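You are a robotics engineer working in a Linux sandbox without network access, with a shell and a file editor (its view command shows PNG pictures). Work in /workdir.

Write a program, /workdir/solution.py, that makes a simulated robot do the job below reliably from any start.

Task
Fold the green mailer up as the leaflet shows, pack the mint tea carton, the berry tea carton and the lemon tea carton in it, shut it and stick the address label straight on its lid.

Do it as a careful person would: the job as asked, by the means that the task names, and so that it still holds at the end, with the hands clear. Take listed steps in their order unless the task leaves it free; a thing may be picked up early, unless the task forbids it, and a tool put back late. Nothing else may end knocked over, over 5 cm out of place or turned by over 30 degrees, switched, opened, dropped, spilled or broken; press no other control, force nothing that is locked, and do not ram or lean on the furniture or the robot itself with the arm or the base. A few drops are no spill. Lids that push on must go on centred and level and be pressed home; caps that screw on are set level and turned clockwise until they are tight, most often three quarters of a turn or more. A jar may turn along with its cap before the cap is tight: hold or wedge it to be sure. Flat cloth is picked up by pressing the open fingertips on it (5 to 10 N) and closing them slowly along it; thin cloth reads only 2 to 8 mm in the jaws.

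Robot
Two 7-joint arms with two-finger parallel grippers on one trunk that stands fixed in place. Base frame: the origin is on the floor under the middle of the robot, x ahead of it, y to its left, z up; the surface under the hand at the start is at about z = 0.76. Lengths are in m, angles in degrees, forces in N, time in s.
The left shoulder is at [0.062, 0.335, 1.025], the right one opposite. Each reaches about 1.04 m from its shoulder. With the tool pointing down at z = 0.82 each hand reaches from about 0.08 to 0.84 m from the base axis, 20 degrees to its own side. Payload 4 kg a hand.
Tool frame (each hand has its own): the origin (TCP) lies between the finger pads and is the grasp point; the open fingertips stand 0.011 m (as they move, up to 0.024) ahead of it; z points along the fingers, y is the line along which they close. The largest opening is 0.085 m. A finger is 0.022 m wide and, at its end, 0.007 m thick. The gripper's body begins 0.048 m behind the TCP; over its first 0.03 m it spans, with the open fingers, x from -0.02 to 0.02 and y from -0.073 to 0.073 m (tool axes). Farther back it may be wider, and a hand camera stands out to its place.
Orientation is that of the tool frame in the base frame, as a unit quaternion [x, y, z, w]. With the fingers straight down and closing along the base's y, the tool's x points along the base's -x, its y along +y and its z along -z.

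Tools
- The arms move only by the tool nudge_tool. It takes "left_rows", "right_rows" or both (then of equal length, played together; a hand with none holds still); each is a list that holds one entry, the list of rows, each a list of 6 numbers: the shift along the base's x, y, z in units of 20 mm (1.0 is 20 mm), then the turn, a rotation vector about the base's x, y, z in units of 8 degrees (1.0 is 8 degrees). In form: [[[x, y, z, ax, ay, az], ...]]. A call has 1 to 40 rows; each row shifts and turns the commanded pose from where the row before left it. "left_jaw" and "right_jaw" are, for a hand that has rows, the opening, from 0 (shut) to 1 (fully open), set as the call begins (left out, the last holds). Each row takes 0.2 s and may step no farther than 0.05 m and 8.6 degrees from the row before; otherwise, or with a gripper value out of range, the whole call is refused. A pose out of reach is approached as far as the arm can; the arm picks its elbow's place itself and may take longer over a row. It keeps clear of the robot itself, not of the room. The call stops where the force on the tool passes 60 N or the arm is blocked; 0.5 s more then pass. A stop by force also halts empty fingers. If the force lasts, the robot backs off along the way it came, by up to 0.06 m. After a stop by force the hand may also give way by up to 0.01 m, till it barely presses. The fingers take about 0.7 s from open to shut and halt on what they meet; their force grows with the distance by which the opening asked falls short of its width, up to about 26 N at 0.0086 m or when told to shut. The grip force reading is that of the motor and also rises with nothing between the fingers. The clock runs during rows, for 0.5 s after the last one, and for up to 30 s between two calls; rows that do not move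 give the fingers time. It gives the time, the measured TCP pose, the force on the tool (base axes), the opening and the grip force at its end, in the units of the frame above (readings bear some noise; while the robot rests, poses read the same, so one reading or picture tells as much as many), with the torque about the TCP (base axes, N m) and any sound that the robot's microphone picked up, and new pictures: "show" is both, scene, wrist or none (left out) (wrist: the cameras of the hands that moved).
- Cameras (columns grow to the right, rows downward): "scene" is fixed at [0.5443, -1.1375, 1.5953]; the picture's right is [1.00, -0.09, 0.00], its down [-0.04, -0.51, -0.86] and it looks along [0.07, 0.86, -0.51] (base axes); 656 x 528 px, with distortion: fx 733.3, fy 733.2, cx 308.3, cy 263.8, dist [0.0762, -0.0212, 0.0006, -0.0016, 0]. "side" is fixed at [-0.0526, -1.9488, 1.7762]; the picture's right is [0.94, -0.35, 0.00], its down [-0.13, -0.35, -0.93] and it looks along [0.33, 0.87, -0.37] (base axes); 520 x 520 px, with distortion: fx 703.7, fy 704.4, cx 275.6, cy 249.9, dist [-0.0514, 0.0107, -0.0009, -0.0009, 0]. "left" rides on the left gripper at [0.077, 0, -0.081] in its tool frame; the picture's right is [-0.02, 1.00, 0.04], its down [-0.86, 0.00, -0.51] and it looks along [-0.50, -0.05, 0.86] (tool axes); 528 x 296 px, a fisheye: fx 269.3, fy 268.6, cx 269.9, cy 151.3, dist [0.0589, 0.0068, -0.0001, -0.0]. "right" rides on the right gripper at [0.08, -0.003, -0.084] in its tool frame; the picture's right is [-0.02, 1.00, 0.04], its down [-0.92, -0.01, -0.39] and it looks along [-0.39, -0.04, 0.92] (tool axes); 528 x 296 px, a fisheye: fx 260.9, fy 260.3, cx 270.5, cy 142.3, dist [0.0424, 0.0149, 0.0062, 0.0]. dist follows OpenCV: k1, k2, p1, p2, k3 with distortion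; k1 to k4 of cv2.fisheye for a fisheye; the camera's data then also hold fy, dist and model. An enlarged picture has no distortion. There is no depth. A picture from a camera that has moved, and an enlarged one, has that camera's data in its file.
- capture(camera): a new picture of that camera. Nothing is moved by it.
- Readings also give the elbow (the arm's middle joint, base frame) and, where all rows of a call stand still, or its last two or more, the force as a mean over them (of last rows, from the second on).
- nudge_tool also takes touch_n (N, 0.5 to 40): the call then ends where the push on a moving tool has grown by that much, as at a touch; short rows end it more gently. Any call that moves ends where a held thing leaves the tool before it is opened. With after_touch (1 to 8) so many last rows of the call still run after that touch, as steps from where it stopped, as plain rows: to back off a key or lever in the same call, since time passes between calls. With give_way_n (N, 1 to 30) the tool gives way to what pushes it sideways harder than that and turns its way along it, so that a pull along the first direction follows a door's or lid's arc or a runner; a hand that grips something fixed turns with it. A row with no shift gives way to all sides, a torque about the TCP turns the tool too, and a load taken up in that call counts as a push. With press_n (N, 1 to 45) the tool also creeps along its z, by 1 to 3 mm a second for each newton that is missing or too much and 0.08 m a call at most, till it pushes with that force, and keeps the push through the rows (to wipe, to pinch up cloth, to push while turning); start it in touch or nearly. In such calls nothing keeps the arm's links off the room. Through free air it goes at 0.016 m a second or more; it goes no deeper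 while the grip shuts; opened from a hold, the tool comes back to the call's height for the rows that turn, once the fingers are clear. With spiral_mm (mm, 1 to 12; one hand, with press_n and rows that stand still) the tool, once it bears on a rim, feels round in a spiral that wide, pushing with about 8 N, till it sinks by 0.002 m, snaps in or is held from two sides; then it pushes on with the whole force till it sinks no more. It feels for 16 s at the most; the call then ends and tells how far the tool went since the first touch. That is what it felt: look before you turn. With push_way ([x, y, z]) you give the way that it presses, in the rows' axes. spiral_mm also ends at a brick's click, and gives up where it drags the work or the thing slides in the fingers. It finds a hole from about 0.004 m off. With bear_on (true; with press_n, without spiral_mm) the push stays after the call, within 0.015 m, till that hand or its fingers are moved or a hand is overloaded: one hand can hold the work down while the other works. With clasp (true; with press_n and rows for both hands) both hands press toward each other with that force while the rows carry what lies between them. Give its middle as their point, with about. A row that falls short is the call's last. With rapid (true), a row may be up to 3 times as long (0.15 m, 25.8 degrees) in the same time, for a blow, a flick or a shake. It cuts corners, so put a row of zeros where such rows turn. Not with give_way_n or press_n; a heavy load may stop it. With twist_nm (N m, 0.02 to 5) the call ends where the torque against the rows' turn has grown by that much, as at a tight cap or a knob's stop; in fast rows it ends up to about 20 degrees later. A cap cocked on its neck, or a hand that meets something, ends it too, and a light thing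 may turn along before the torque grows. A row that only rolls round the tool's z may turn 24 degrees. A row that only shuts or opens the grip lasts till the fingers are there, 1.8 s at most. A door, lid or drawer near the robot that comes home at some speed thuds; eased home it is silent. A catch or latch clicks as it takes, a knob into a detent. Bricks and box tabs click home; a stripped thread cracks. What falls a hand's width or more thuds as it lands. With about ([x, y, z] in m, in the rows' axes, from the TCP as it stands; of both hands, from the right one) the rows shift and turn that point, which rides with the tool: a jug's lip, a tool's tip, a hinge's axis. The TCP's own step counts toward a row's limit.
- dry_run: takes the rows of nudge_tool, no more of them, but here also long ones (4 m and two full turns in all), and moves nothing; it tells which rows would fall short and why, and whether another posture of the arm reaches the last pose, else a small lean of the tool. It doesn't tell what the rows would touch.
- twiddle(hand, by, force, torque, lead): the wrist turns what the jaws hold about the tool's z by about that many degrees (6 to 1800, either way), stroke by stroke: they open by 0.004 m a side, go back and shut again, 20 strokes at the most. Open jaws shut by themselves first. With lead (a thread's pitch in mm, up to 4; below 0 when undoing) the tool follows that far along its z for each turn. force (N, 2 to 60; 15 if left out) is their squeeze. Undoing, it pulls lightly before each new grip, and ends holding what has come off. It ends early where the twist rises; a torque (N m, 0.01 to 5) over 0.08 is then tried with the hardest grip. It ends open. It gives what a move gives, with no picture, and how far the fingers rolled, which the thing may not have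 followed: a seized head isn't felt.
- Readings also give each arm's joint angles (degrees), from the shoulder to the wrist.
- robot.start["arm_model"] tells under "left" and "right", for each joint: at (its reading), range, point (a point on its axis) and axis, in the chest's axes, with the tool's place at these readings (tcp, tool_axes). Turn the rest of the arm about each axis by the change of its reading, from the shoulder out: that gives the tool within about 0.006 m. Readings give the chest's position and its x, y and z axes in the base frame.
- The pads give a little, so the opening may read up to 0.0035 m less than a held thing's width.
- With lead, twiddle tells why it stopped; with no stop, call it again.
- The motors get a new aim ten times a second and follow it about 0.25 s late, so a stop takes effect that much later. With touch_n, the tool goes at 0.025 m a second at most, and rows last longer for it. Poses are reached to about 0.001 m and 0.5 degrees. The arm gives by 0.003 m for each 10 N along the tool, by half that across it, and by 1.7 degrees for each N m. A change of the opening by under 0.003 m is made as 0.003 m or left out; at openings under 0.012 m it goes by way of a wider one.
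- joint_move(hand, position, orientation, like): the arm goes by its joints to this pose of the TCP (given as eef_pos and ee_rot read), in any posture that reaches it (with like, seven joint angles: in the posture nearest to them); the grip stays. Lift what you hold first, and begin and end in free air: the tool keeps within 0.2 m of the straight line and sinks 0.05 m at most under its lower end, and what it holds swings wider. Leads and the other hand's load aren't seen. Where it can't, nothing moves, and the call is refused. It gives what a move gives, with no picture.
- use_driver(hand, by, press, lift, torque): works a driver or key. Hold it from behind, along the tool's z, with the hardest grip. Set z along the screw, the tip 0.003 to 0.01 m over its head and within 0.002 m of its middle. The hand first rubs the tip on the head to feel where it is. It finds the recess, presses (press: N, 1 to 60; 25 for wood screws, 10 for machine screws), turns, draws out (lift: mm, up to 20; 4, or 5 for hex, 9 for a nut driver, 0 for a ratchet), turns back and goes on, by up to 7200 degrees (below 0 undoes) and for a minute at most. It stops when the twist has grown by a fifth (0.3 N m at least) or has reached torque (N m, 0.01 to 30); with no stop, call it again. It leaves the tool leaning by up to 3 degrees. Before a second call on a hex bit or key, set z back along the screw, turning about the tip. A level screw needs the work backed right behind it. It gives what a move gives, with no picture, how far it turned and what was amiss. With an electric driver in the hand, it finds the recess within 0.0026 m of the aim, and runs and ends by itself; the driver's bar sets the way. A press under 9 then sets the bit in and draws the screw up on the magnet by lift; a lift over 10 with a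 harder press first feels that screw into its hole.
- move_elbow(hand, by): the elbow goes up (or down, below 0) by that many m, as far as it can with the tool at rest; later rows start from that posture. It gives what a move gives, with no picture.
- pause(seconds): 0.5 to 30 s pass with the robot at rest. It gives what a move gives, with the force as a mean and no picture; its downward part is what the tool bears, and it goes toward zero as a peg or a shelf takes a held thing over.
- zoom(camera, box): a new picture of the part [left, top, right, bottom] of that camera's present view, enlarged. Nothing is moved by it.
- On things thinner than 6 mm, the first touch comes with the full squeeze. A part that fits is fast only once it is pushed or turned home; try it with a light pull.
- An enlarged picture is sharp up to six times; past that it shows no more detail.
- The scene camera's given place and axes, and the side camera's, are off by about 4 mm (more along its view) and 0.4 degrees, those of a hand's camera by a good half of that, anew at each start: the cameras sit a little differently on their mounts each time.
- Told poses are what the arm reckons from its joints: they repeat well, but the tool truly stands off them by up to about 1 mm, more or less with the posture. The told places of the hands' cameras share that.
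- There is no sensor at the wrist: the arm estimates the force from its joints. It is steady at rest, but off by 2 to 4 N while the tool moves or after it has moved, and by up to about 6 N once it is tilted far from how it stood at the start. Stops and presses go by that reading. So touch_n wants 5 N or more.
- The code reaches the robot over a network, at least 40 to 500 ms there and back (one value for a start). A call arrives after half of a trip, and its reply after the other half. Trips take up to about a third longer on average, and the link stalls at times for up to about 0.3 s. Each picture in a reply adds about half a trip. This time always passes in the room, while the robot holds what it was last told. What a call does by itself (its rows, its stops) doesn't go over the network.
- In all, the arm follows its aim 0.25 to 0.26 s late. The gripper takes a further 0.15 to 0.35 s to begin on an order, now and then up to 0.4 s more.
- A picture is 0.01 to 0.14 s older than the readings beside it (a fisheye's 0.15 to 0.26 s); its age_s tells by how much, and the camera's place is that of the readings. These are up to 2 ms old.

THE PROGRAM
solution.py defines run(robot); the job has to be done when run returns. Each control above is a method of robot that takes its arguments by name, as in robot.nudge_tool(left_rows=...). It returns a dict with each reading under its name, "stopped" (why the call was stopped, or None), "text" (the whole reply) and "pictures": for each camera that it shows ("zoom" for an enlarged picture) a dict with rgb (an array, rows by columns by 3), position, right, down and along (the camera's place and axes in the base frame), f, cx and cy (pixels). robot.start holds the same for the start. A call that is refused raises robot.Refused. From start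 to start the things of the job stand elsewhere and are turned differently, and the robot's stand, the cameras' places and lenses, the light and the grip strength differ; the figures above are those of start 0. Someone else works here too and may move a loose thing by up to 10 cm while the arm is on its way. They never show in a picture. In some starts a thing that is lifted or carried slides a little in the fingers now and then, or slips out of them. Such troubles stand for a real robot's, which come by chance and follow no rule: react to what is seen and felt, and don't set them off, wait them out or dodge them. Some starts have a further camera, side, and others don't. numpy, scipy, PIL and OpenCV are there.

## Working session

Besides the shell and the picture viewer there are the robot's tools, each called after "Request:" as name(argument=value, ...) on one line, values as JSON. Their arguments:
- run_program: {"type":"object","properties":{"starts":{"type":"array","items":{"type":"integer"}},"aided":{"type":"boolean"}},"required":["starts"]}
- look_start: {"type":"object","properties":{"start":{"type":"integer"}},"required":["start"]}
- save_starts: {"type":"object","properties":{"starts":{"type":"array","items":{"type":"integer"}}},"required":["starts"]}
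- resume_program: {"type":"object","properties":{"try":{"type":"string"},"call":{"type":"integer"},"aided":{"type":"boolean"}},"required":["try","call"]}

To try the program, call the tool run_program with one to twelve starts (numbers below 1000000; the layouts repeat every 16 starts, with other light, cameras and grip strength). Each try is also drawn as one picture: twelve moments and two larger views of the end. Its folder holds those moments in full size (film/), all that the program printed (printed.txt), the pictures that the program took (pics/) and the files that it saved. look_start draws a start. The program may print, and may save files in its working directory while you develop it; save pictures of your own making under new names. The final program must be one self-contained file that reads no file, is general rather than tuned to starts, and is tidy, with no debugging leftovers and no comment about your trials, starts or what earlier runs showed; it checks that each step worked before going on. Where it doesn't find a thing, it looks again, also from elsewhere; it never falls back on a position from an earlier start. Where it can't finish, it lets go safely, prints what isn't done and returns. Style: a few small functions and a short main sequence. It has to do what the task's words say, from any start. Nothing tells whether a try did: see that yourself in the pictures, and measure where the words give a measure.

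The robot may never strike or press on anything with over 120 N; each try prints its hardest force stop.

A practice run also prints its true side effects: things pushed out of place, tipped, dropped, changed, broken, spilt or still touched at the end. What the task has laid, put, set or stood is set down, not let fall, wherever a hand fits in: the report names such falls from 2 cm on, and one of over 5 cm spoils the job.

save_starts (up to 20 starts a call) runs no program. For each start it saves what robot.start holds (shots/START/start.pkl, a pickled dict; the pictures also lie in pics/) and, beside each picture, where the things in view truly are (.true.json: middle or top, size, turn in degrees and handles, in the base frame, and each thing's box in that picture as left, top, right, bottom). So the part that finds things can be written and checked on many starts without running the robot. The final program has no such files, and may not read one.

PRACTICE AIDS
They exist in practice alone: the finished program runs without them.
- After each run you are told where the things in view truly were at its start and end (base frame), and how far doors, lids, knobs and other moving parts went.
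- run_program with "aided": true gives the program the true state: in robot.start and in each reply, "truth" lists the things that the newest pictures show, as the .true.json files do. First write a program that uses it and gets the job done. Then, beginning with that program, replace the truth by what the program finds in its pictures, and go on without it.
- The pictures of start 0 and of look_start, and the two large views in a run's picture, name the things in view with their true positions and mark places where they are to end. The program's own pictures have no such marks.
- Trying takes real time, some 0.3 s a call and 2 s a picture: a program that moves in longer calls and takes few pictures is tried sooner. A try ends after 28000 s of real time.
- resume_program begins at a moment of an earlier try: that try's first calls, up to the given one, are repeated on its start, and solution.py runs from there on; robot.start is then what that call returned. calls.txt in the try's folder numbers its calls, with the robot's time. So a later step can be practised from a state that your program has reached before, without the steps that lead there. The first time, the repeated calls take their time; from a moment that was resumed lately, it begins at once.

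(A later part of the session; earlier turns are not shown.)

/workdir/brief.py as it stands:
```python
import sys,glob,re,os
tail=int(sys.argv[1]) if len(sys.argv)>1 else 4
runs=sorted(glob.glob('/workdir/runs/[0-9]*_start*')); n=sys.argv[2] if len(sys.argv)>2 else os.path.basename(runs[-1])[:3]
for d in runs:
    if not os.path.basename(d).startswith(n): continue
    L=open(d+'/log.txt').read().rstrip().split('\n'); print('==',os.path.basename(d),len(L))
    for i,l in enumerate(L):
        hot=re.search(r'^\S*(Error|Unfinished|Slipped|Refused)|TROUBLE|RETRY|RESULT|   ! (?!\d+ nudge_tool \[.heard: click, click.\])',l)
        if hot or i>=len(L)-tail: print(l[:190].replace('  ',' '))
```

Request:
run_program(starts=[1009,2003,3012,4005,5000,6010,7003,8013])

```text
start 1009: the program ran to its end; ended at 1 s after 5 calls; force stops 0; side effects: none; picture: runs/061_start1009/film.png
truly, at the start (base frame, m): green mailer middle [0.479, -0.114, 0.761], turned -84.0 degrees; mint tea carton middle [0.442, 0.25, 0.775], turned 92.0 degrees; green mailer inside top [0.483, -0.113, 0.763], turned -84.0 degrees; berry tea carton middle [0.613, 0.233, 0.775], turned -106.0 degrees; lemon tea carton middle [0.518, 0.243, 0.775], turned 93.0 degrees; address label middle [0.4, -0.415, 0.835], turned -115.0 degrees; green mailer front wall middle [0.391, -0.122, 0.761], turned to 0.0 degrees (shut 90.0, open 0.0); green mailer right front ear middle [0.403, -0.23, 0.761], turned to -0.0 degrees (shut 90.0, open 0.0); green mailer right outer wall middle [0.49, -0.236, 0.761], turned to -0.0 degrees (shut 90.0, open 0.0); green mailer back wall middle [0.566, -0.105, 0.761], turned to -0.0 degrees (shut 90.0, open 0.0); green mailer right wall top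 middle [0.494, -0.273, 0.761], turned to 0.0 degrees (shut 90.0, open 0.0); green mailer left front ear middle [0.382, -0.014, 0.761], turned to -0.0 degrees (shut 90.0, open 0.0); green mailer right back ear middle [0.575, -0.214, 0.761], turned to 0.0 degrees (shut 90.0, open 0.0); green mailer left outer wall middle [0.467, 0.008, 0.761], turned to -0.0 degrees (shut 90.0, open 0.0); green mailer left inner wall middle [0.46, 0.082, 0.761], turned to 0.0 degrees (shut 90.0, open 0.0); green mailer right inner wall middle [0.498, -0.309, 0.761], turned to 0.0 degrees (shut 90.0, open 0.0)
truly, at the end (base frame, m): green mailer middle [0.479, -0.114, 0.761], turned -84.0 degrees; mint tea carton middle [0.442, 0.25, 0.775], turned 92.0 degrees; green mailer inside top [0.483, -0.113, 0.763], turned -84.0 degrees; berry tea carton middle [0.613, 0.233, 0.775], turned -106.0 degrees; lemon tea carton middle [0.518, 0.243, 0.775], turned 93.0 degrees; address label middle [0.4, -0.415, 0.835], turned -115.0 degrees; green mailer front wall middle [0.391, -0.122, 0.761], turned to 0.0 degrees (shut 90.0, open 0.0); green mailer right front ear middle [0.403, -0.23, 0.761], turned to -0.0 degrees (shut 90.0, open 0.0); green mailer right outer wall middle [0.49, -0.236, 0.761], turned to -0.0 degrees (shut 90.0, open 0.0); green mailer back wall middle [0.566, -0.105, 0.761], turned to -0.0 degrees (shut 90.0, open 0.0); green mailer right wall top middle [0.494, -0.273, 0.761], turned to 0.0 degrees (shut 90.0, open 0.0); green mailer left front ear middle [0.382, -0.014, 0.761], turned to -0.0 degrees (shut 90.0, open 0.0); green mailer right back ear middle [0.575, -0.214, 0.761], turned to 0.0 degrees (shut 90.0, open 0.0); green mailer left outer wall middle [0.467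, 0.008, 0.761], turned to -0.0 degrees (shut 90.0, open 0.0); green mailer left inner wall middle [0.46, 0.082, 0.761], turned to 0.0 degrees (shut 90.0, open 0.0); green mailer right inner wall middle [0.498, -0.309, 0.761], turned to 0.0 degrees (shut 90.0, open 0.0)
truly, parts that move: green mailer front wall turns from 90 (shut) to 0 (open) degrees: 0 at the start, 0 to 0 on the way, 0 at the end; green mailer right front ear turns from 90 (shut) to 0 (open) degrees: -0 at the start, -0 to -0 on the way, -0 at the end; green mailer right outer wall turns from 90 (shut) to 0 (open) degrees: -0 at the start, -0 to -0 on the way, -0 at the end; green mailer back wall turns from 90 (shut) to 0 (open) degrees: -0 at the start, -0 to -0 on the way, -0 at the end; green mailer right wall top turns from 90 (shut) to 0 (open) degrees: 0 at the start, 0 to 0 on the way, 0 at the end; green mailer left front ear turns from 90 (shut) to 0 (open) degrees: -0 at the start, -0 to -0 on the way, -0 at the end; green mailer right back ear turns from 90 (shut) to 0 (open) degrees: 0 at the start, 0 to 0 on the way, 0 at the end; green mailer left outer wall turns from 90 (shut) to 0 (open) degrees: -0 at the start, -0 to -0 on the way, -0 at the end

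start 2003: the program ran to its end; ended at 1 s after 5 calls; force stops 0; side effects: none; picture: runs/061_start2003/film.png
truly, at the start (base frame, m): green mailer middle [0.606, 0.152, 0.763], turned -126.0 degrees; mint tea carton middle [0.66, 0.441, 0.778], turned -76.0 degrees; green mailer inside top [0.609, 0.15, 0.765], turned -126.0 degrees; berry tea carton middle [0.504, 0.409, 0.778], turned -69.0 degrees; lemon tea carton middle [0.596, 0.42, 0.778], turned -79.0 degrees; address label middle [0.506, -0.268, 0.837], turned -110.0 degrees; tea carton board middle [0.584, 0.421, 0.766], turned -82.0 degrees; water jug middle [0.77, 0.617, 0.867], turned 70.0 degrees; green mailer right inner wall middle [0.492, -0.007, 0.763], turned to 0.0 degrees (shut 90.0, open 0.0); green mailer right wall top middle [0.513, 0.022, 0.763], turned to 0.0 degrees (shut 90.0, open 0.0); green mailer right outer wall middle [0.535, 0.053, 0.763], turned to -0.0 degrees (shut 90.0, open 0.0); green mailer right back ear middle [0.613, 0.014, 0.763], turned to 0.0 degrees (shut 90.0, open 0.0); green mailer right front ear middle [0.472, 0.114, 0.763], turned to -0.0 degrees (shut 90.0, open 0.0); green mailer left front ear middle [0.599, 0.291, 0.763], turned to -0.0 degrees (shut 90.0, open 0.0); label feeder middle [0.551, -0.284, 0.799], turned -110.0 degrees; green mailer left inner wall middle [0.721, 0.312, 0.763], turned to 0.0 degrees (shut 90.0, open 0.0)
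truly, at the end (base frame, m): green mailer middle [0.606, 0.152, 0.763], turned -126.0 degrees; mint tea carton middle [0.66, 0.441, 0.778], turned -76.0 degrees; green mailer inside top [0.609, 0.15, 0.765], turned -126.0 degrees; berry tea carton middle [0.504, 0.409, 0.778], turned -69.0 degrees; lemon tea carton middle [0.596, 0.42, 0.778], turned -79.0 degrees; address label middle [0.506, -0.268, 0.837], turned -110.0 degrees; tea carton board middle [0.584, 0.421, 0.766], turned -82.0 degrees; water jug middle [0.77, 0.617, 0.867], turned 70.0 degrees; green mailer right inner wall middle [0.492, -0.007, 0.763], turned to 0.0 degrees (shut 90.0, open 0.0); green mailer right wall top middle [0.513, 0.022, 0.763], turned to 0.0 degrees (shut 90.0, open 0.0); green mailer right outer wall middle [0.535, 0.053, 0.763], turned to -0.0 degrees (shut 90.0, open 0.0); green mailer right back ear middle [0.613, 0.014, 0.763], turned to 0.0 degrees (shut 90.0, open 0.0); green mailer right front ear middle [0.472, 0.114, 0.763], turned to -0.0 degrees (shut 90.0, open 0.0); green mailer left front ear middle [0.599, 0.291, 0.763], turned to -0.0 degrees (shut 90.0, open 0.0); label feeder middle [0.551, -0.284, 0.799], turned -110.0 degrees; green mailer left inner wall middle [0.721, 0.312, 0.763], turned to 0.0 degrees (shut 90.0, open 0.0)
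truly, parts that move: green mailer right inner wall turns from 90 (shut) to 0 (open) degrees: 0 at the start, 0 to 0 on the way, 0 at the end; green mailer right wall top turns from 90 (shut) to 0 (open) degrees: 0 at the start, 0 to 0 on the way, 0 at the end; green mailer right outer wall turns from 90 (shut) to 0 (open) degrees: -0 at the start, -0 to -0 on the way, -0 at the end; green mailer right back ear turns from 90 (shut) to 0 (open) degrees: 0 at the start, 0 to 0 on the way, 0 at the end; green mailer right front ear turns from 90 (shut) to 0 (open) degrees: -0 at the start, -0 to -0 on the way, -0 at the end; green mailer left front ear turns from 90 (shut) to 0 (open) degrees: -0 at the start, -0 to -0 on the way, -0 at the end; green mailer left inner wall turns from 90 (shut) to 0 (open) degrees: 0 at the start, 0 to 0 on the way, 0 at the end

start 3012: the program ran to its end; ended at 1 s after 5 calls; force stops 0; side effects: none; picture: runs/061_start3012/film.png
truly, at the start (base frame, m): green mailer middle [0.508, -0.015, 0.769], turned -87.0 degrees; mint tea carton middle [0.686, 0.309, 0.784], turned -83.0 degrees; green mailer inside top [0.512, -0.014, 0.77], turned -87.0 degrees; berry tea carton middle [0.533, 0.317, 0.784], turned 121.0 degrees; lemon tea carton middle [0.619, 0.327, 0.784], turned 86.0 degrees; address label middle [0.482, -0.356, 0.843], turned -75.0 degrees; green mailer left inner wall middle [0.499, 0.182, 0.769], turned to 0.0 degrees (shut 90.0, open 0.0); green mailer right front ear middle [0.427, -0.127, 0.769], turned to -0.0 degrees (shut 90.0, open 0.0); green mailer left wall top middle [0.501, 0.145, 0.769], turned to 0.0 degrees (shut 90.0, open 0.0); green mailer front wall middle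 [0.421, -0.019, 0.769], turned to 0.0 degrees (shut 90.0, open 0.0); green mailer right outer wall middle [0.514, -0.137, 0.769], turned to -0.0 degrees (shut 90.0, open 0.0); green mailer left outer wall middle [0.503, 0.108, 0.769], turned to -0.0 degrees (shut 90.0, open 0.0); green mailer right wall top middle [0.516, -0.174, 0.769], turned to 0.0 degrees (shut 90.0, open 0.0); tea carton board middle [0.606, 0.322, 0.771], turned 88.0 degrees; green mailer right inner wall middle [0.517, -0.211, 0.769], turned to 0.0 degrees (shut 90.0, open 0.0); green mailer left front ear middle [0.417, 0.09, 0.769], turned to -0.0 degrees (shut 90.0, open 0.0)
truly, at the end (base frame, m): green mailer middle [0.508, -0.015, 0.769], turned -87.0 degrees; mint tea carton middle [0.686, 0.309, 0.784], turned -83.0 degrees; green mailer inside top [0.512, -0.014, 0.77], turned -87.0 degrees; berry tea carton middle [0.533, 0.317, 0.784], turned 121.0 degrees; lemon tea carton middle [0.619, 0.327, 0.784], turned 86.0 degrees; address label middle [0.482, -0.356, 0.843], turned -75.0 degrees; green mailer left inner wall middle [0.499, 0.182, 0.769], turned to 0.0 degrees (shut 90.0, open 0.0); green mailer right front ear middle [0.427, -0.127, 0.769], turned to -0.0 degrees (shut 90.0, open 0.0); green mailer left wall top middle [0.501, 0.145, 0.769], turned to 0.0 degrees (shut 90.0, open 0.0); green mailer front wall middle [0.421, -0.019, 0.769], turned to 0.0 degrees (shut 90.0, open 0.0); green mailer right outer wall middle [0.514, -0.137, 0.769], turned to -0.0 degrees (shut 90.0, open 0.0); green mailer left outer wall middle [0.503, 0.108, 0.769], turned to -0.0 degrees (shut 90.0, open 0.0); green mailer right wall top middle [0.516, -0.174, 0.769], turned to 0.0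 degrees (shut 90.0, open 0.0); tea carton board middle [0.606, 0.322, 0.771], turned 88.0 degrees; green mailer right inner wall middle [0.517, -0.211, 0.769], turned to 0.0 degrees (shut 90.0, open 0.0); green mailer left front ear middle [0.417, 0.09, 0.769], turned to -0.0 degrees (shut 90.0, open 0.0)
truly, parts that move: green mailer left inner wall turns from 90 (shut) to 0 (open) degrees: 0 at the start, 0 to 0 on the way, 0 at the end; green mailer right front ear turns from 90 (shut) to 0 (open) degrees: -0 at the start, -0 to -0 on the way, -0 at the end; green mailer left wall top turns from 90 (shut) to 0 (open) degrees: 0 at the start, 0 to 0 on the way, 0 at the end; green mailer front wall turns from 90 (shut) to 0 (open) degrees: 0 at the start, 0 to 0 on the way, 0 at the end; green mailer right outer wall turns from 90 (shut) to 0 (open) degrees: -0 at the start, -0 to -0 on the way, -0 at the end; green mailer left outer wall turns from 90 (shut) to 0 (open) degrees: -0 at the start, -0 to -0 on the way, -0 at the end; green mailer right wall top turns from 90 (shut) to 0 (open) degrees: 0 at the start, 0 to 0 on the way, 0 at the end; green mailer right inner wall turns from 90 (shut) to 0 (open) degrees: 0 at the start, 0 to 0 on the way, 0 at the end

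start 4005: the program ran to its end; ended at 2 s after 5 calls; force stops 0; side effects: none; picture: runs/061_start4005/film.png
truly, at the start (base frame, m): green mailer middle [0.551, 0.019, 0.77], turned -120.0 degrees; mint tea carton middle [0.57, 0.39, 0.784], turned 27.0 degrees; green mailer inside top [0.555, 0.017, 0.771], turned -120.0 degrees; berry tea carton middle [0.658, 0.421, 0.784], turned -57.0 degrees; lemon tea carton middle [0.492, 0.357, 0.784], turned -70.0 degrees; address label middle [0.539, -0.262, 0.843], turned -123.0 degrees; tea carton board middle [0.57, 0.39, 0.772], turned -67.0 degrees; green mailer right outer wall middle [0.49, -0.086, 0.77], turned to -0.0 degrees (shut 90.0, open 0.0); green mailer right wall top middle [0.471, -0.119, 0.77], turned to 0.0 degrees (shut 90.0, open 0.0); green mailer right front ear middle [0.422, -0.031, 0.77], turned to -0.0 degrees (shut 90.0, open 0.0); green mailer right inner wall middle [0.452, -0.15, 0.77], turned to 0.0 degrees (shut 90.0, open 0.0); water jug middle [0.682, 0.596, 0.873], turned 60.0 degrees; green mailer right back ear middle [0.571, -0.118, 0.77], turned to 0.0 degrees (shut 90.0, open 0.0); green mailer front wall middle [0.476, 0.064, 0.77], turned to 0.0 degrees (shut 90.0, open 0.0); green mailer back wall middle [0.627, -0.025, 0.77], turned to -0.0 degrees (shut 90.0, open 0.0); green mailer right lid wing middle [0.65, -0.157, 0.77], turned to 0.0 degrees (shut 90.0, open 0.0)
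truly, at the end (base frame, m): green mailer middle [0.551, 0.019, 0.77], turned -120.0 degrees; mint tea carton middle [0.57, 0.39, 0.784], turned 27.0 degrees; green mailer inside top [0.555, 0.017, 0.771], turned -120.0 degrees; berry tea carton middle [0.658, 0.421, 0.784], turned -57.0 degrees; lemon tea carton middle [0.492, 0.357, 0.784], turned -70.0 degrees; address label middle [0.539, -0.262, 0.843], turned -123.0 degrees; tea carton board middle [0.57, 0.39, 0.772], turned -67.0 degrees; green mailer right outer wall middle [0.49, -0.086, 0.77], turned to -0.0 degrees (shut 90.0, open 0.0); green mailer right wall top middle [0.471, -0.119, 0.77], turned to 0.0 degrees (shut 90.0, open 0.0); green mailer right front ear middle [0.422, -0.031, 0.77], turned to -0.0 degrees (shut 90.0, open 0.0); green mailer right inner wall middle [0.452, -0.15, 0.77], turned to 0.0 degrees (shut 90.0, open 0.0); water jug middle [0.682, 0.596, 0.873], turned 60.0 degrees; green mailer right back ear middle [0.571, -0.118, 0.77], turned to 0.0 degrees (shut 90.0, open 0.0); green mailer front wall middle [0.476, 0.064, 0.77], turned to 0.0 degrees (shut 90.0, open 0.0); green mailer back wall middle [0.627, -0.025, 0.77], turned to -0.0 degrees (shut 90.0, open 0.0); green mailer right lid wing middle [0.65, -0.157, 0.77], turned to 0.0 degrees (shut 90.0, open 0.0)
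truly, parts that move: green mailer right outer wall turns from 90 (shut) to 0 (open) degrees: -0 at the start, -0 to -0 on the way, -0 at the end; green mailer right wall top turns from 90 (shut) to 0 (open) degrees: 0 at the start, 0 to 0 on the way, 0 at the end; green mailer right front ear turns from 90 (shut) to 0 (open) degrees: -0 at the start, -0 to -0 on the way, -0 at the end; green mailer right inner wall turns from 90 (shut) to 0 (open) degrees: 0 at the start, 0 to 0 on the way, 0 at the end; green mailer right back ear turns from 90 (shut) to 0 (open) degrees: 0 at the start, 0 to 0 on the way, 0 at the end; green mailer front wall turns from 90 (shut) to 0 (open) degrees: 0 at the start, 0 to 0 on the way, 0 at the end; green mailer back wall turns from 90 (shut) to 0 (open) degrees: -0 at the start, -0 to -0 on the way, -0 at the end; green mailer right lid wing turns from 90 (shut) to 0 (open) degrees: 0 at the start, 0 to 0 on the way, 0 at the end

start 5000: the program ran to its end; ended at 1 s after 5 calls; force stops 0; side effects: none; picture: runs/061_start5000/film.png
truly, at the start (base frame, m): green mailer middle [0.482, 0.087, 0.763], turned -123.0 degrees; mint tea carton middle [0.355, 0.358, 0.779], turned 136.0 degrees; green mailer inside top [0.485, 0.085, 0.764], turned -123.0 degrees; berry tea carton middle [0.413, 0.391, 0.779], turned 123.0 degrees; lemon tea carton middle [0.5, 0.378, 0.779], turned 114.0 degrees; address label middle [0.445, -0.289, 0.837], turned -76.0 degrees; tea carton board middle [0.429, 0.377, 0.766], turned -75.0 degrees; green mailer right outer wall middle [0.416, -0.016, 0.763], turned to -0.0 degrees (shut 90.0, open 0.0); green mailer right front ear middle [0.35, 0.042, 0.763],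 turned to -0.0 degrees (shut 90.0, open 0.0); green mailer right wall top middle [0.396, -0.047, 0.763], turned to 0.0 degrees (shut 90.0, open 0.0); green mailer right inner wall middle [0.376, -0.078, 0.763], turned to 0.0 degrees (shut 90.0, open 0.0); water jug middle [0.613, 0.638, 0.866], turned 112.0 degrees; green mailer right back ear middle [0.496, -0.051, 0.763], turned to 0.0 degrees (shut 90.0, open 0.0); green mailer front wall middle [0.408, 0.134, 0.763], turned to 0.0 degrees (shut 90.0, open 0.0); green mailer back wall middle [0.556, 0.04, 0.763], turned to -0.0 degrees (shut 90.0, open 0.0); green mailer left front ear middle [0.467, 0.226, 0.763], turned to -0.0 degrees (shut 90.0, open 0.0)
truly, at the end (base frame, m): green mailer middle [0.482, 0.087, 0.763], turned -123.0 degrees; mint tea carton middle [0.355, 0.358, 0.779], turned 136.0 degrees; green mailer inside top [0.485, 0.085, 0.764], turned -123.0 degrees; berry tea carton middle [0.413, 0.391, 0.779], turned 123.0 degrees; lemon tea carton middle [0.5, 0.378, 0.779], turned 114.0 degrees; address label middle [0.445, -0.289, 0.837], turned -76.0 degrees; tea carton board middle [0.429, 0.377, 0.766], turned -75.0 degrees; green mailer right outer wall middle [0.416, -0.016, 0.763], turned to -0.0 degrees (shut 90.0, open 0.0); green mailer right front ear middle [0.35, 0.042, 0.763], turned to -0.0 degrees (shut 90.0, open 0.0); green mailer right wall top middle [0.396, -0.047, 0.763], turned to 0.0 degrees (shut 90.0, open 0.0); green mailer right inner wall middle [0.376, -0.078, 0.763], turned to 0.0 degrees (shut 90.0, open 0.0); water jug middle [0.613, 0.638, 0.866], turned 112.0 degrees; green mailer right back ear middle [0.496, -0.051, 0.763], turned to 0.0 degrees (shut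 90.0, open 0.0); green mailer front wall middle [0.408, 0.134, 0.763], turned to 0.0 degrees (shut 90.0, open 0.0); green mailer back wall middle [0.556, 0.04, 0.763], turned to -0.0 degrees (shut 90.0, open 0.0); green mailer left front ear middle [0.467, 0.226, 0.763], turned to -0.0 degrees (shut 90.0, open 0.0)
truly, parts that move: green mailer right outer wall turns from 90 (shut) to 0 (open) degrees: -0 at the start, -0 to -0 on the way, -0 at the end; green mailer right front ear turns from 90 (shut) to 0 (open) degrees: -0 at the start, -0 to -0 on the way, -0 at the end; green mailer right wall top turns from 90 (shut) to 0 (open) degrees: 0 at the start, 0 to 0 on the way, 0 at the end; green mailer right inner wall turns from 90 (shut) to 0 (open) degrees: 0 at the start, 0 to 0 on the way, 0 at the end; green mailer right back ear turns from 90 (shut) to 0 (open) degrees: 0 at the start, 0 to 0 on the way, 0 at the end; green mailer front wall turns from 90 (shut) to 0 (open) degrees: 0 at the start, 0 to 0 on the way, 0 at the end; green mailer back wall turns from 90 (shut) to 0 (open) degrees: -0 at the start, -0 to -0 on the way, -0 at the end; green mailer left front ear turns from 90 (shut) to 0 (open) degrees: -0 at the start, -0 to -0 on the way, -0 at the end

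start 6010: the program ran to its end; ended at 4 s after 5 calls; force stops 0; side effects: none; picture: runs/061_start6010/film.png
truly, at the start (base frame, m): green mailer middle [0.587, 0.014, 0.768], turned -81.0 degrees; mint tea carton middle [0.671, 0.247, 0.783], turned 115.0 degrees; green mailer inside top [0.591, 0.014, 0.77], turned -81.0 degrees; berry tea carton middle [0.798, 0.324, 0.783], turned 140.0 degrees; lemon tea carton middle [0.727, 0.303, 0.783], turned 131.0 degrees; address label middle [0.564, -0.339, 0.842], turned -125.0 degrees; green mailer right front ear middle [0.519, -0.108, 0.768], turned to -0.0 degrees (shut 90.0, open 0.0); green mailer right wall top middle [0.613, -0.144, 0.768], turned to 0.0 degrees (shut 90.0, open 0.0); green mailer right outer wall middle [0.607, -0.107, 0.768], turned to -0.0 degrees (shut 90.0, open 0.0); green mailer right inner wall middle [0.619, -0.18, 0.768], turned to 0.0 degrees (shut 90.0, open 0.0); green mailer front wall middle [0.5, -0.001, 0.768], turned to 0.0 degrees (shut 90.0, open 0.0); green mailer right back ear middle [0.69, -0.079, 0.768], turned to 0.0 degrees (shut 90.0, open 0.0); green mailer left inner wall middle [0.554, 0.208, 0.768], turned to 0.0 degrees (shut 90.0, open 0.0); label feeder middle [0.603, -0.366, 0.804], turned -125.0 degrees; green mailer left wall top middle [0.561, 0.171, 0.768], turned to 0.0 degrees (shut 90.0, open 0.0); green mailer left front ear middle [0.484, 0.107, 0.768], turned to -0.0 degrees (shut 90.0, open 0.0)
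truly, at the end (base frame, m): green mailer middle [0.587, 0.014, 0.768], turned -81.0 degrees; mint tea carton middle [0.671, 0.247, 0.783], turned 115.0 degrees; green mailer inside top [0.591, 0.014, 0.77], turned -81.0 degrees; berry tea carton middle [0.798, 0.324, 0.783], turned 140.0 degrees; lemon tea carton middle [0.727, 0.303, 0.783], turned 131.0 degrees; address label middle [0.564, -0.339, 0.842], turned -125.0 degrees; green mailer right front ear middle [0.519, -0.108, 0.768], turned to -0.0 degrees (shut 90.0, open 0.0); green mailer right wall top middle [0.613, -0.144, 0.768], turned to 0.0 degrees (shut 90.0, open 0.0); green mailer right outer wall middle [0.607, -0.107, 0.768], turned to -0.0 degrees (shut 90.0, open 0.0); green mailer right inner wall middle [0.619, -0.18, 0.768], turned to 0.0 degrees (shut 90.0, open 0.0); green mailer front wall middle [0.5, -0.001, 0.768], turned to 0.0 degrees (shut 90.0, open 0.0); green mailer right back ear middle [0.69, -0.079, 0.768], turned to 0.0 degrees (shut 90.0, open 0.0); green mailer left inner wall middle [0.554, 0.208, 0.768], turned to 0.0 degrees (shut 90.0, open 0.0); label feeder middle [0.603, -0.366, 0.804], turned -125.0 degrees; green mailer left wall top middle [0.561, 0.171, 0.768], turned to 0.0 degrees (shut 90.0, open 0.0); green mailer left front ear middle [0.484, 0.107, 0.768], turned to -0.0 degrees (shut 90.0, open 0.0)
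truly, parts that move: green mailer right front ear turns from 90 (shut) to 0 (open) degrees: -0 at the start, -0 to -0 on the way, -0 at the end; green mailer right wall top turns from 90 (shut) to 0 (open) degrees: 0 at the start, 0 to 0 on the way, 0 at the end; green mailer right outer wall turns from 90 (shut) to 0 (open) degrees: -0 at the start, -0 to -0 on the way, -0 at the end; green mailer right inner wall turns from 90 (shut) to 0 (open) degrees: 0 at the start, 0 to 0 on the way, 0 at the end; green mailer front wall turns from 90 (shut) to 0 (open) degrees: 0 at the start, 0 to 0 on the way, 0 at the end; green mailer right back ear turns from 90 (shut) to 0 (open) degrees: 0 at the start, 0 to 0 on the way, 0 at the end; green mailer left inner wall turns from 90 (shut) to 0 (open) degrees: 0 at the start, 0 to 0 on the way, 0 at the end; green mailer left wall top turns from 90 (shut) to 0 (open) degrees: 0 at the start, 0 to 0 on the way, 0 at the end

start 7003: the program ran to its end; ended at 1 s after 5 calls; force stops 0; side effects: none; picture: runs/061_start7003/film.png
truly, at the start (base frame, m): green mailer middle [0.439, 0.116, 0.763], turned -120.0 degrees; mint tea carton middle [0.348, 0.398, 0.777], turned 78.0 degrees; green mailer inside top [0.442, 0.114, 0.764], turned -120.0 degrees; berry tea carton middle [0.422, 0.415, 0.777], turned 97.0 degrees; lemon tea carton middle [0.489, 0.436, 0.777], turned 95.0 degrees; address label middle [0.388, -0.254, 0.836], turned -92.0 degrees; green mailer right outer wall middle [0.377, 0.011, 0.763], turned to -0.0 degrees (shut 90.0, open 0.0); green mailer right wall top middle [0.358, -0.022, 0.763], turned to 0.0 degrees (shut 90.0, open 0.0); green mailer right inner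 wall middle [0.339, -0.053, 0.763], turned to 0.0 degrees (shut 90.0, open 0.0); green mailer right front ear middle [0.309, 0.066, 0.763], turned to -0.0 degrees (shut 90.0, open 0.0); green mailer right back ear middle [0.459, -0.021, 0.763], turned to 0.0 degrees (shut 90.0, open 0.0); tea carton board middle [0.422, 0.415, 0.765], turned -83.0 degrees; green mailer front wall middle [0.363, 0.161, 0.763], turned to 0.0 degrees (shut 90.0, open 0.0); green mailer back wall middle [0.515, 0.072, 0.763], turned to -0.0 degrees (shut 90.0, open 0.0); green mailer right lid wing middle [0.538, -0.06, 0.763], turned to 0.0 degrees (shut 90.0, open 0.0); green mailer left inner wall middle [0.538, 0.286, 0.763], turned to 0.0 degrees (shut 90.0, open 0.0)
truly, at the end (base frame, m): green mailer middle [0.439, 0.116, 0.763], turned -120.0 degrees; mint tea carton middle [0.348, 0.398, 0.777], turned 78.0 degrees; green mailer inside top [0.442, 0.114, 0.764], turned -120.0 degrees; berry tea carton middle [0.422, 0.415, 0.777], turned 97.0 degrees; lemon tea carton middle [0.489, 0.436, 0.777], turned 95.0 degrees; address label middle [0.388, -0.254, 0.836], turned -92.0 degrees; green mailer right outer wall middle [0.377, 0.011, 0.763], turned to -0.0 degrees (shut 90.0, open 0.0); green mailer right wall top middle [0.358, -0.022, 0.763], turned to 0.0 degrees (shut 90.0, open 0.0); green mailer right inner wall middle [0.339, -0.053, 0.763], turned to 0.0 degrees (shut 90.0, open 0.0); green mailer right front ear middle [0.309, 0.066, 0.763], turned to -0.0 degrees (shut 90.0, open 0.0); green mailer right back ear middle [0.459, -0.021, 0.763], turned to 0.0 degrees (shut 90.0, open 0.0); tea carton board middle [0.422, 0.415, 0.765], turned -83.0 degrees; green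 mailer front wall middle [0.363, 0.161, 0.763], turned to 0.0 degrees (shut 90.0, open 0.0); green mailer back wall middle [0.515, 0.072, 0.763], turned to -0.0 degrees (shut 90.0, open 0.0); green mailer right lid wing middle [0.538, -0.06, 0.763], turned to 0.0 degrees (shut 90.0, open 0.0); green mailer left inner wall middle [0.538, 0.286, 0.763], turned to 0.0 degrees (shut 90.0, open 0.0)
truly, parts that move: green mailer right outer wall turns from 90 (shut) to 0 (open) degrees: -0 at the start, -0 to -0 on the way, -0 at the end; green mailer right wall top turns from 90 (shut) to 0 (open) degrees: 0 at the start, 0 to 0 on the way, 0 at the end; green mailer right inner wall turns from 90 (shut) to 0 (open) degrees: 0 at the start, 0 to 0 on the way, 0 at the end; green mailer right front ear turns from 90 (shut) to 0 (open) degrees: -0 at the start, -0 to -0 on the way, -0 at the end; green mailer right back ear turns from 90 (shut) to 0 (open) degrees: 0 at the start, 0 to 0 on the way, 0 at the end; green mailer front wall turns from 90 (shut) to 0 (open) degrees: 0 at the start, 0 to 0 on the way, 0 at the end; green mailer back wall turns from 90 (shut) to 0 (open) degrees: -0 at the start, -0 to -0 on the way, -0 at the end; green mailer right lid wing turns from 90 (shut) to 0 (open) degrees: 0 at the start, 0 to 0 on the way, 0 at the end

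start 8013: the program ran to its end; ended at 3 s after 5 calls; force stops 0; side effects: none; picture: runs/061_start8013/film.png
truly, at the start (base frame, m): green mailer middle [0.501, 0.053, 0.753], turned -137.0 degrees; mint tea carton middle [0.571, 0.385, 0.768], turned -148.0 degrees; green mailer inside top [0.503, 0.05, 0.754], turned -137.0 degrees; berry tea carton middle [0.478, 0.403, 0.768], turned -99.0 degrees; lemon tea carton middle [0.404, 0.407, 0.768], turned -129.0 degrees; address label middle [0.494, -0.385, 0.827], turned -51.0 degrees; tea carton board middle [0.486, 0.392, 0.756], turned -95.0 degrees; green mailer right back ear middle [0.479, -0.084, 0.753], turned to 0.0 degrees (shut 90.0, open 0.0); green mailer right outer wall middle [0.411, -0.03, 0.753], turned to -0.0 degrees (shut 90.0, open 0.0); green mailer right wall top middle [0.383, -0.055, 0.753], turned to 0.0 degrees (shut 90.0, open 0.0); green mailer right inner wall middle [0.356, -0.08, 0.753], turned to 0.0 degrees (shut 90.0, open 0.0); green mailer right lid wing middle [0.544, -0.144, 0.753], turned to 0.0 degrees (shut 90.0, open 0.0); green mailer back wall middle [0.56, -0.012, 0.753], turned to -0.0 degrees (shut 90.0, open 0.0); green mailer right front ear middle [0.362, 0.043, 0.753], turned to -0.0 degrees (shut 90.0, open 0.0); green mailer lid middle [0.619, -0.075, 0.753], turned to -0.0 degrees (shut 90.0, open 0.0); green mailer front wall middle [0.441, 0.118, 0.753], turned to 0.0 degrees (shut 90.0, open 0.0)
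truly, at the end (base frame, m): green mailer middle [0.501, 0.053, 0.753], turned -137.0 degrees; mint tea carton middle [0.571, 0.385, 0.768], turned -148.0 degrees; green mailer inside top [0.503, 0.05, 0.754], turned -137.0 degrees; berry tea carton middle [0.478, 0.403, 0.768], turned -99.0 degrees; lemon tea carton middle [0.404, 0.407, 0.768], turned -129.0 degrees; address label middle [0.494, -0.385, 0.827], turned -51.0 degrees; tea carton board middle [0.486, 0.392, 0.756], turned -95.0 degrees; green mailer right back ear middle [0.479, -0.084, 0.753], turned to 0.0 degrees (shut 90.0, open 0.0); green mailer right outer wall middle [0.411, -0.03, 0.753], turned to -0.0 degrees (shut 90.0, open 0.0); green mailer right wall top middle [0.383, -0.055, 0.753], turned to 0.0 degrees (shut 90.0, open 0.0); green mailer right inner wall middle [0.356, -0.08, 0.753], turned to 0.0 degrees (shut 90.0, open 0.0); green mailer right lid wing middle [0.544, -0.144, 0.753], turned to 0.0 degrees (shut 90.0, open 0.0); green mailer back wall middle [0.56, -0.012, 0.753], turned to -0.0 degrees (shut 90.0, open 0.0); green mailer right front ear middle [0.362, 0.043, 0.753], turned to -0.0 degrees (shut 90.0, open 0.0); green mailer lid middle [0.619, -0.075, 0.753], turned to -0.0 degrees (shut 90.0, open 0.0); green mailer front wall middle [0.441, 0.118, 0.753], turned to 0.0 degrees (shut 90.0, open 0.0)
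truly, parts that move: green mailer right back ear turns from 90 (shut) to 0 (open) degrees: 0 at the start, 0 to 0 on the way, 0 at the end; green mailer right outer wall turns from 90 (shut) to 0 (open) degrees: -0 at the start, -0 to -0 on the way, -0 at the end; green mailer right wall top turns from 90 (shut) to 0 (open) degrees: 0 at the start, 0 to 0 on the way, 0 at the end; green mailer right inner wall turns from 90 (shut) to 0 (open) degrees: 0 at the start, 0 to 0 on the way, 0 at the end; green mailer right lid wing turns from 90 (shut) to 0 (open) degrees: 0 at the start, 0 to 0 on the way, 0 at the end; green mailer back wall turns from 90 (shut) to 0 (open) degrees: -0 at the start, -0 to -0 on the way, -0 at the end; green mailer right front ear turns from 90 (shut) to 0 (open) degrees: -0 at the start, -0 to -0 on the way, -0 at the end; green mailer lid turns from 90 (shut) to 0 (open) degrees: -0 at the start, -0 to -0 on the way, -0 at the end
```

```bash
cd /workdir; python3 brief.py 2
```

```text
== 061_start1009 2
NameError: name 'real_run' is not defined ['run1303', 'main1345']
   all:
== 061_start2003 2
NameError: name 'real_run' is not defined ['run1303', 'main1345']
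   all:
== 061_start3012 2
NameError: name 'real_run' is not defined ['run1303', 'main1345']
   all:
== 061_start4005 2
NameError: name 'real_run' is not defined ['run1303', 'main1345']
   all:
== 061_start5000 2
NameError: name 'real_run' is not defined ['run1303', 'main1345']
   all:
== 061_start6010 2
NameError: name 'real_run' is not defined ['run1303', 'main1345']
   all:
== 061_start7003 2
NameError: name 'real_run' is not defined ['run1303', 'main1345']
   all:
== 061_start8013 2
NameError: name 'real_run' is not defined ['run1303', 'main1345']
   all:
```

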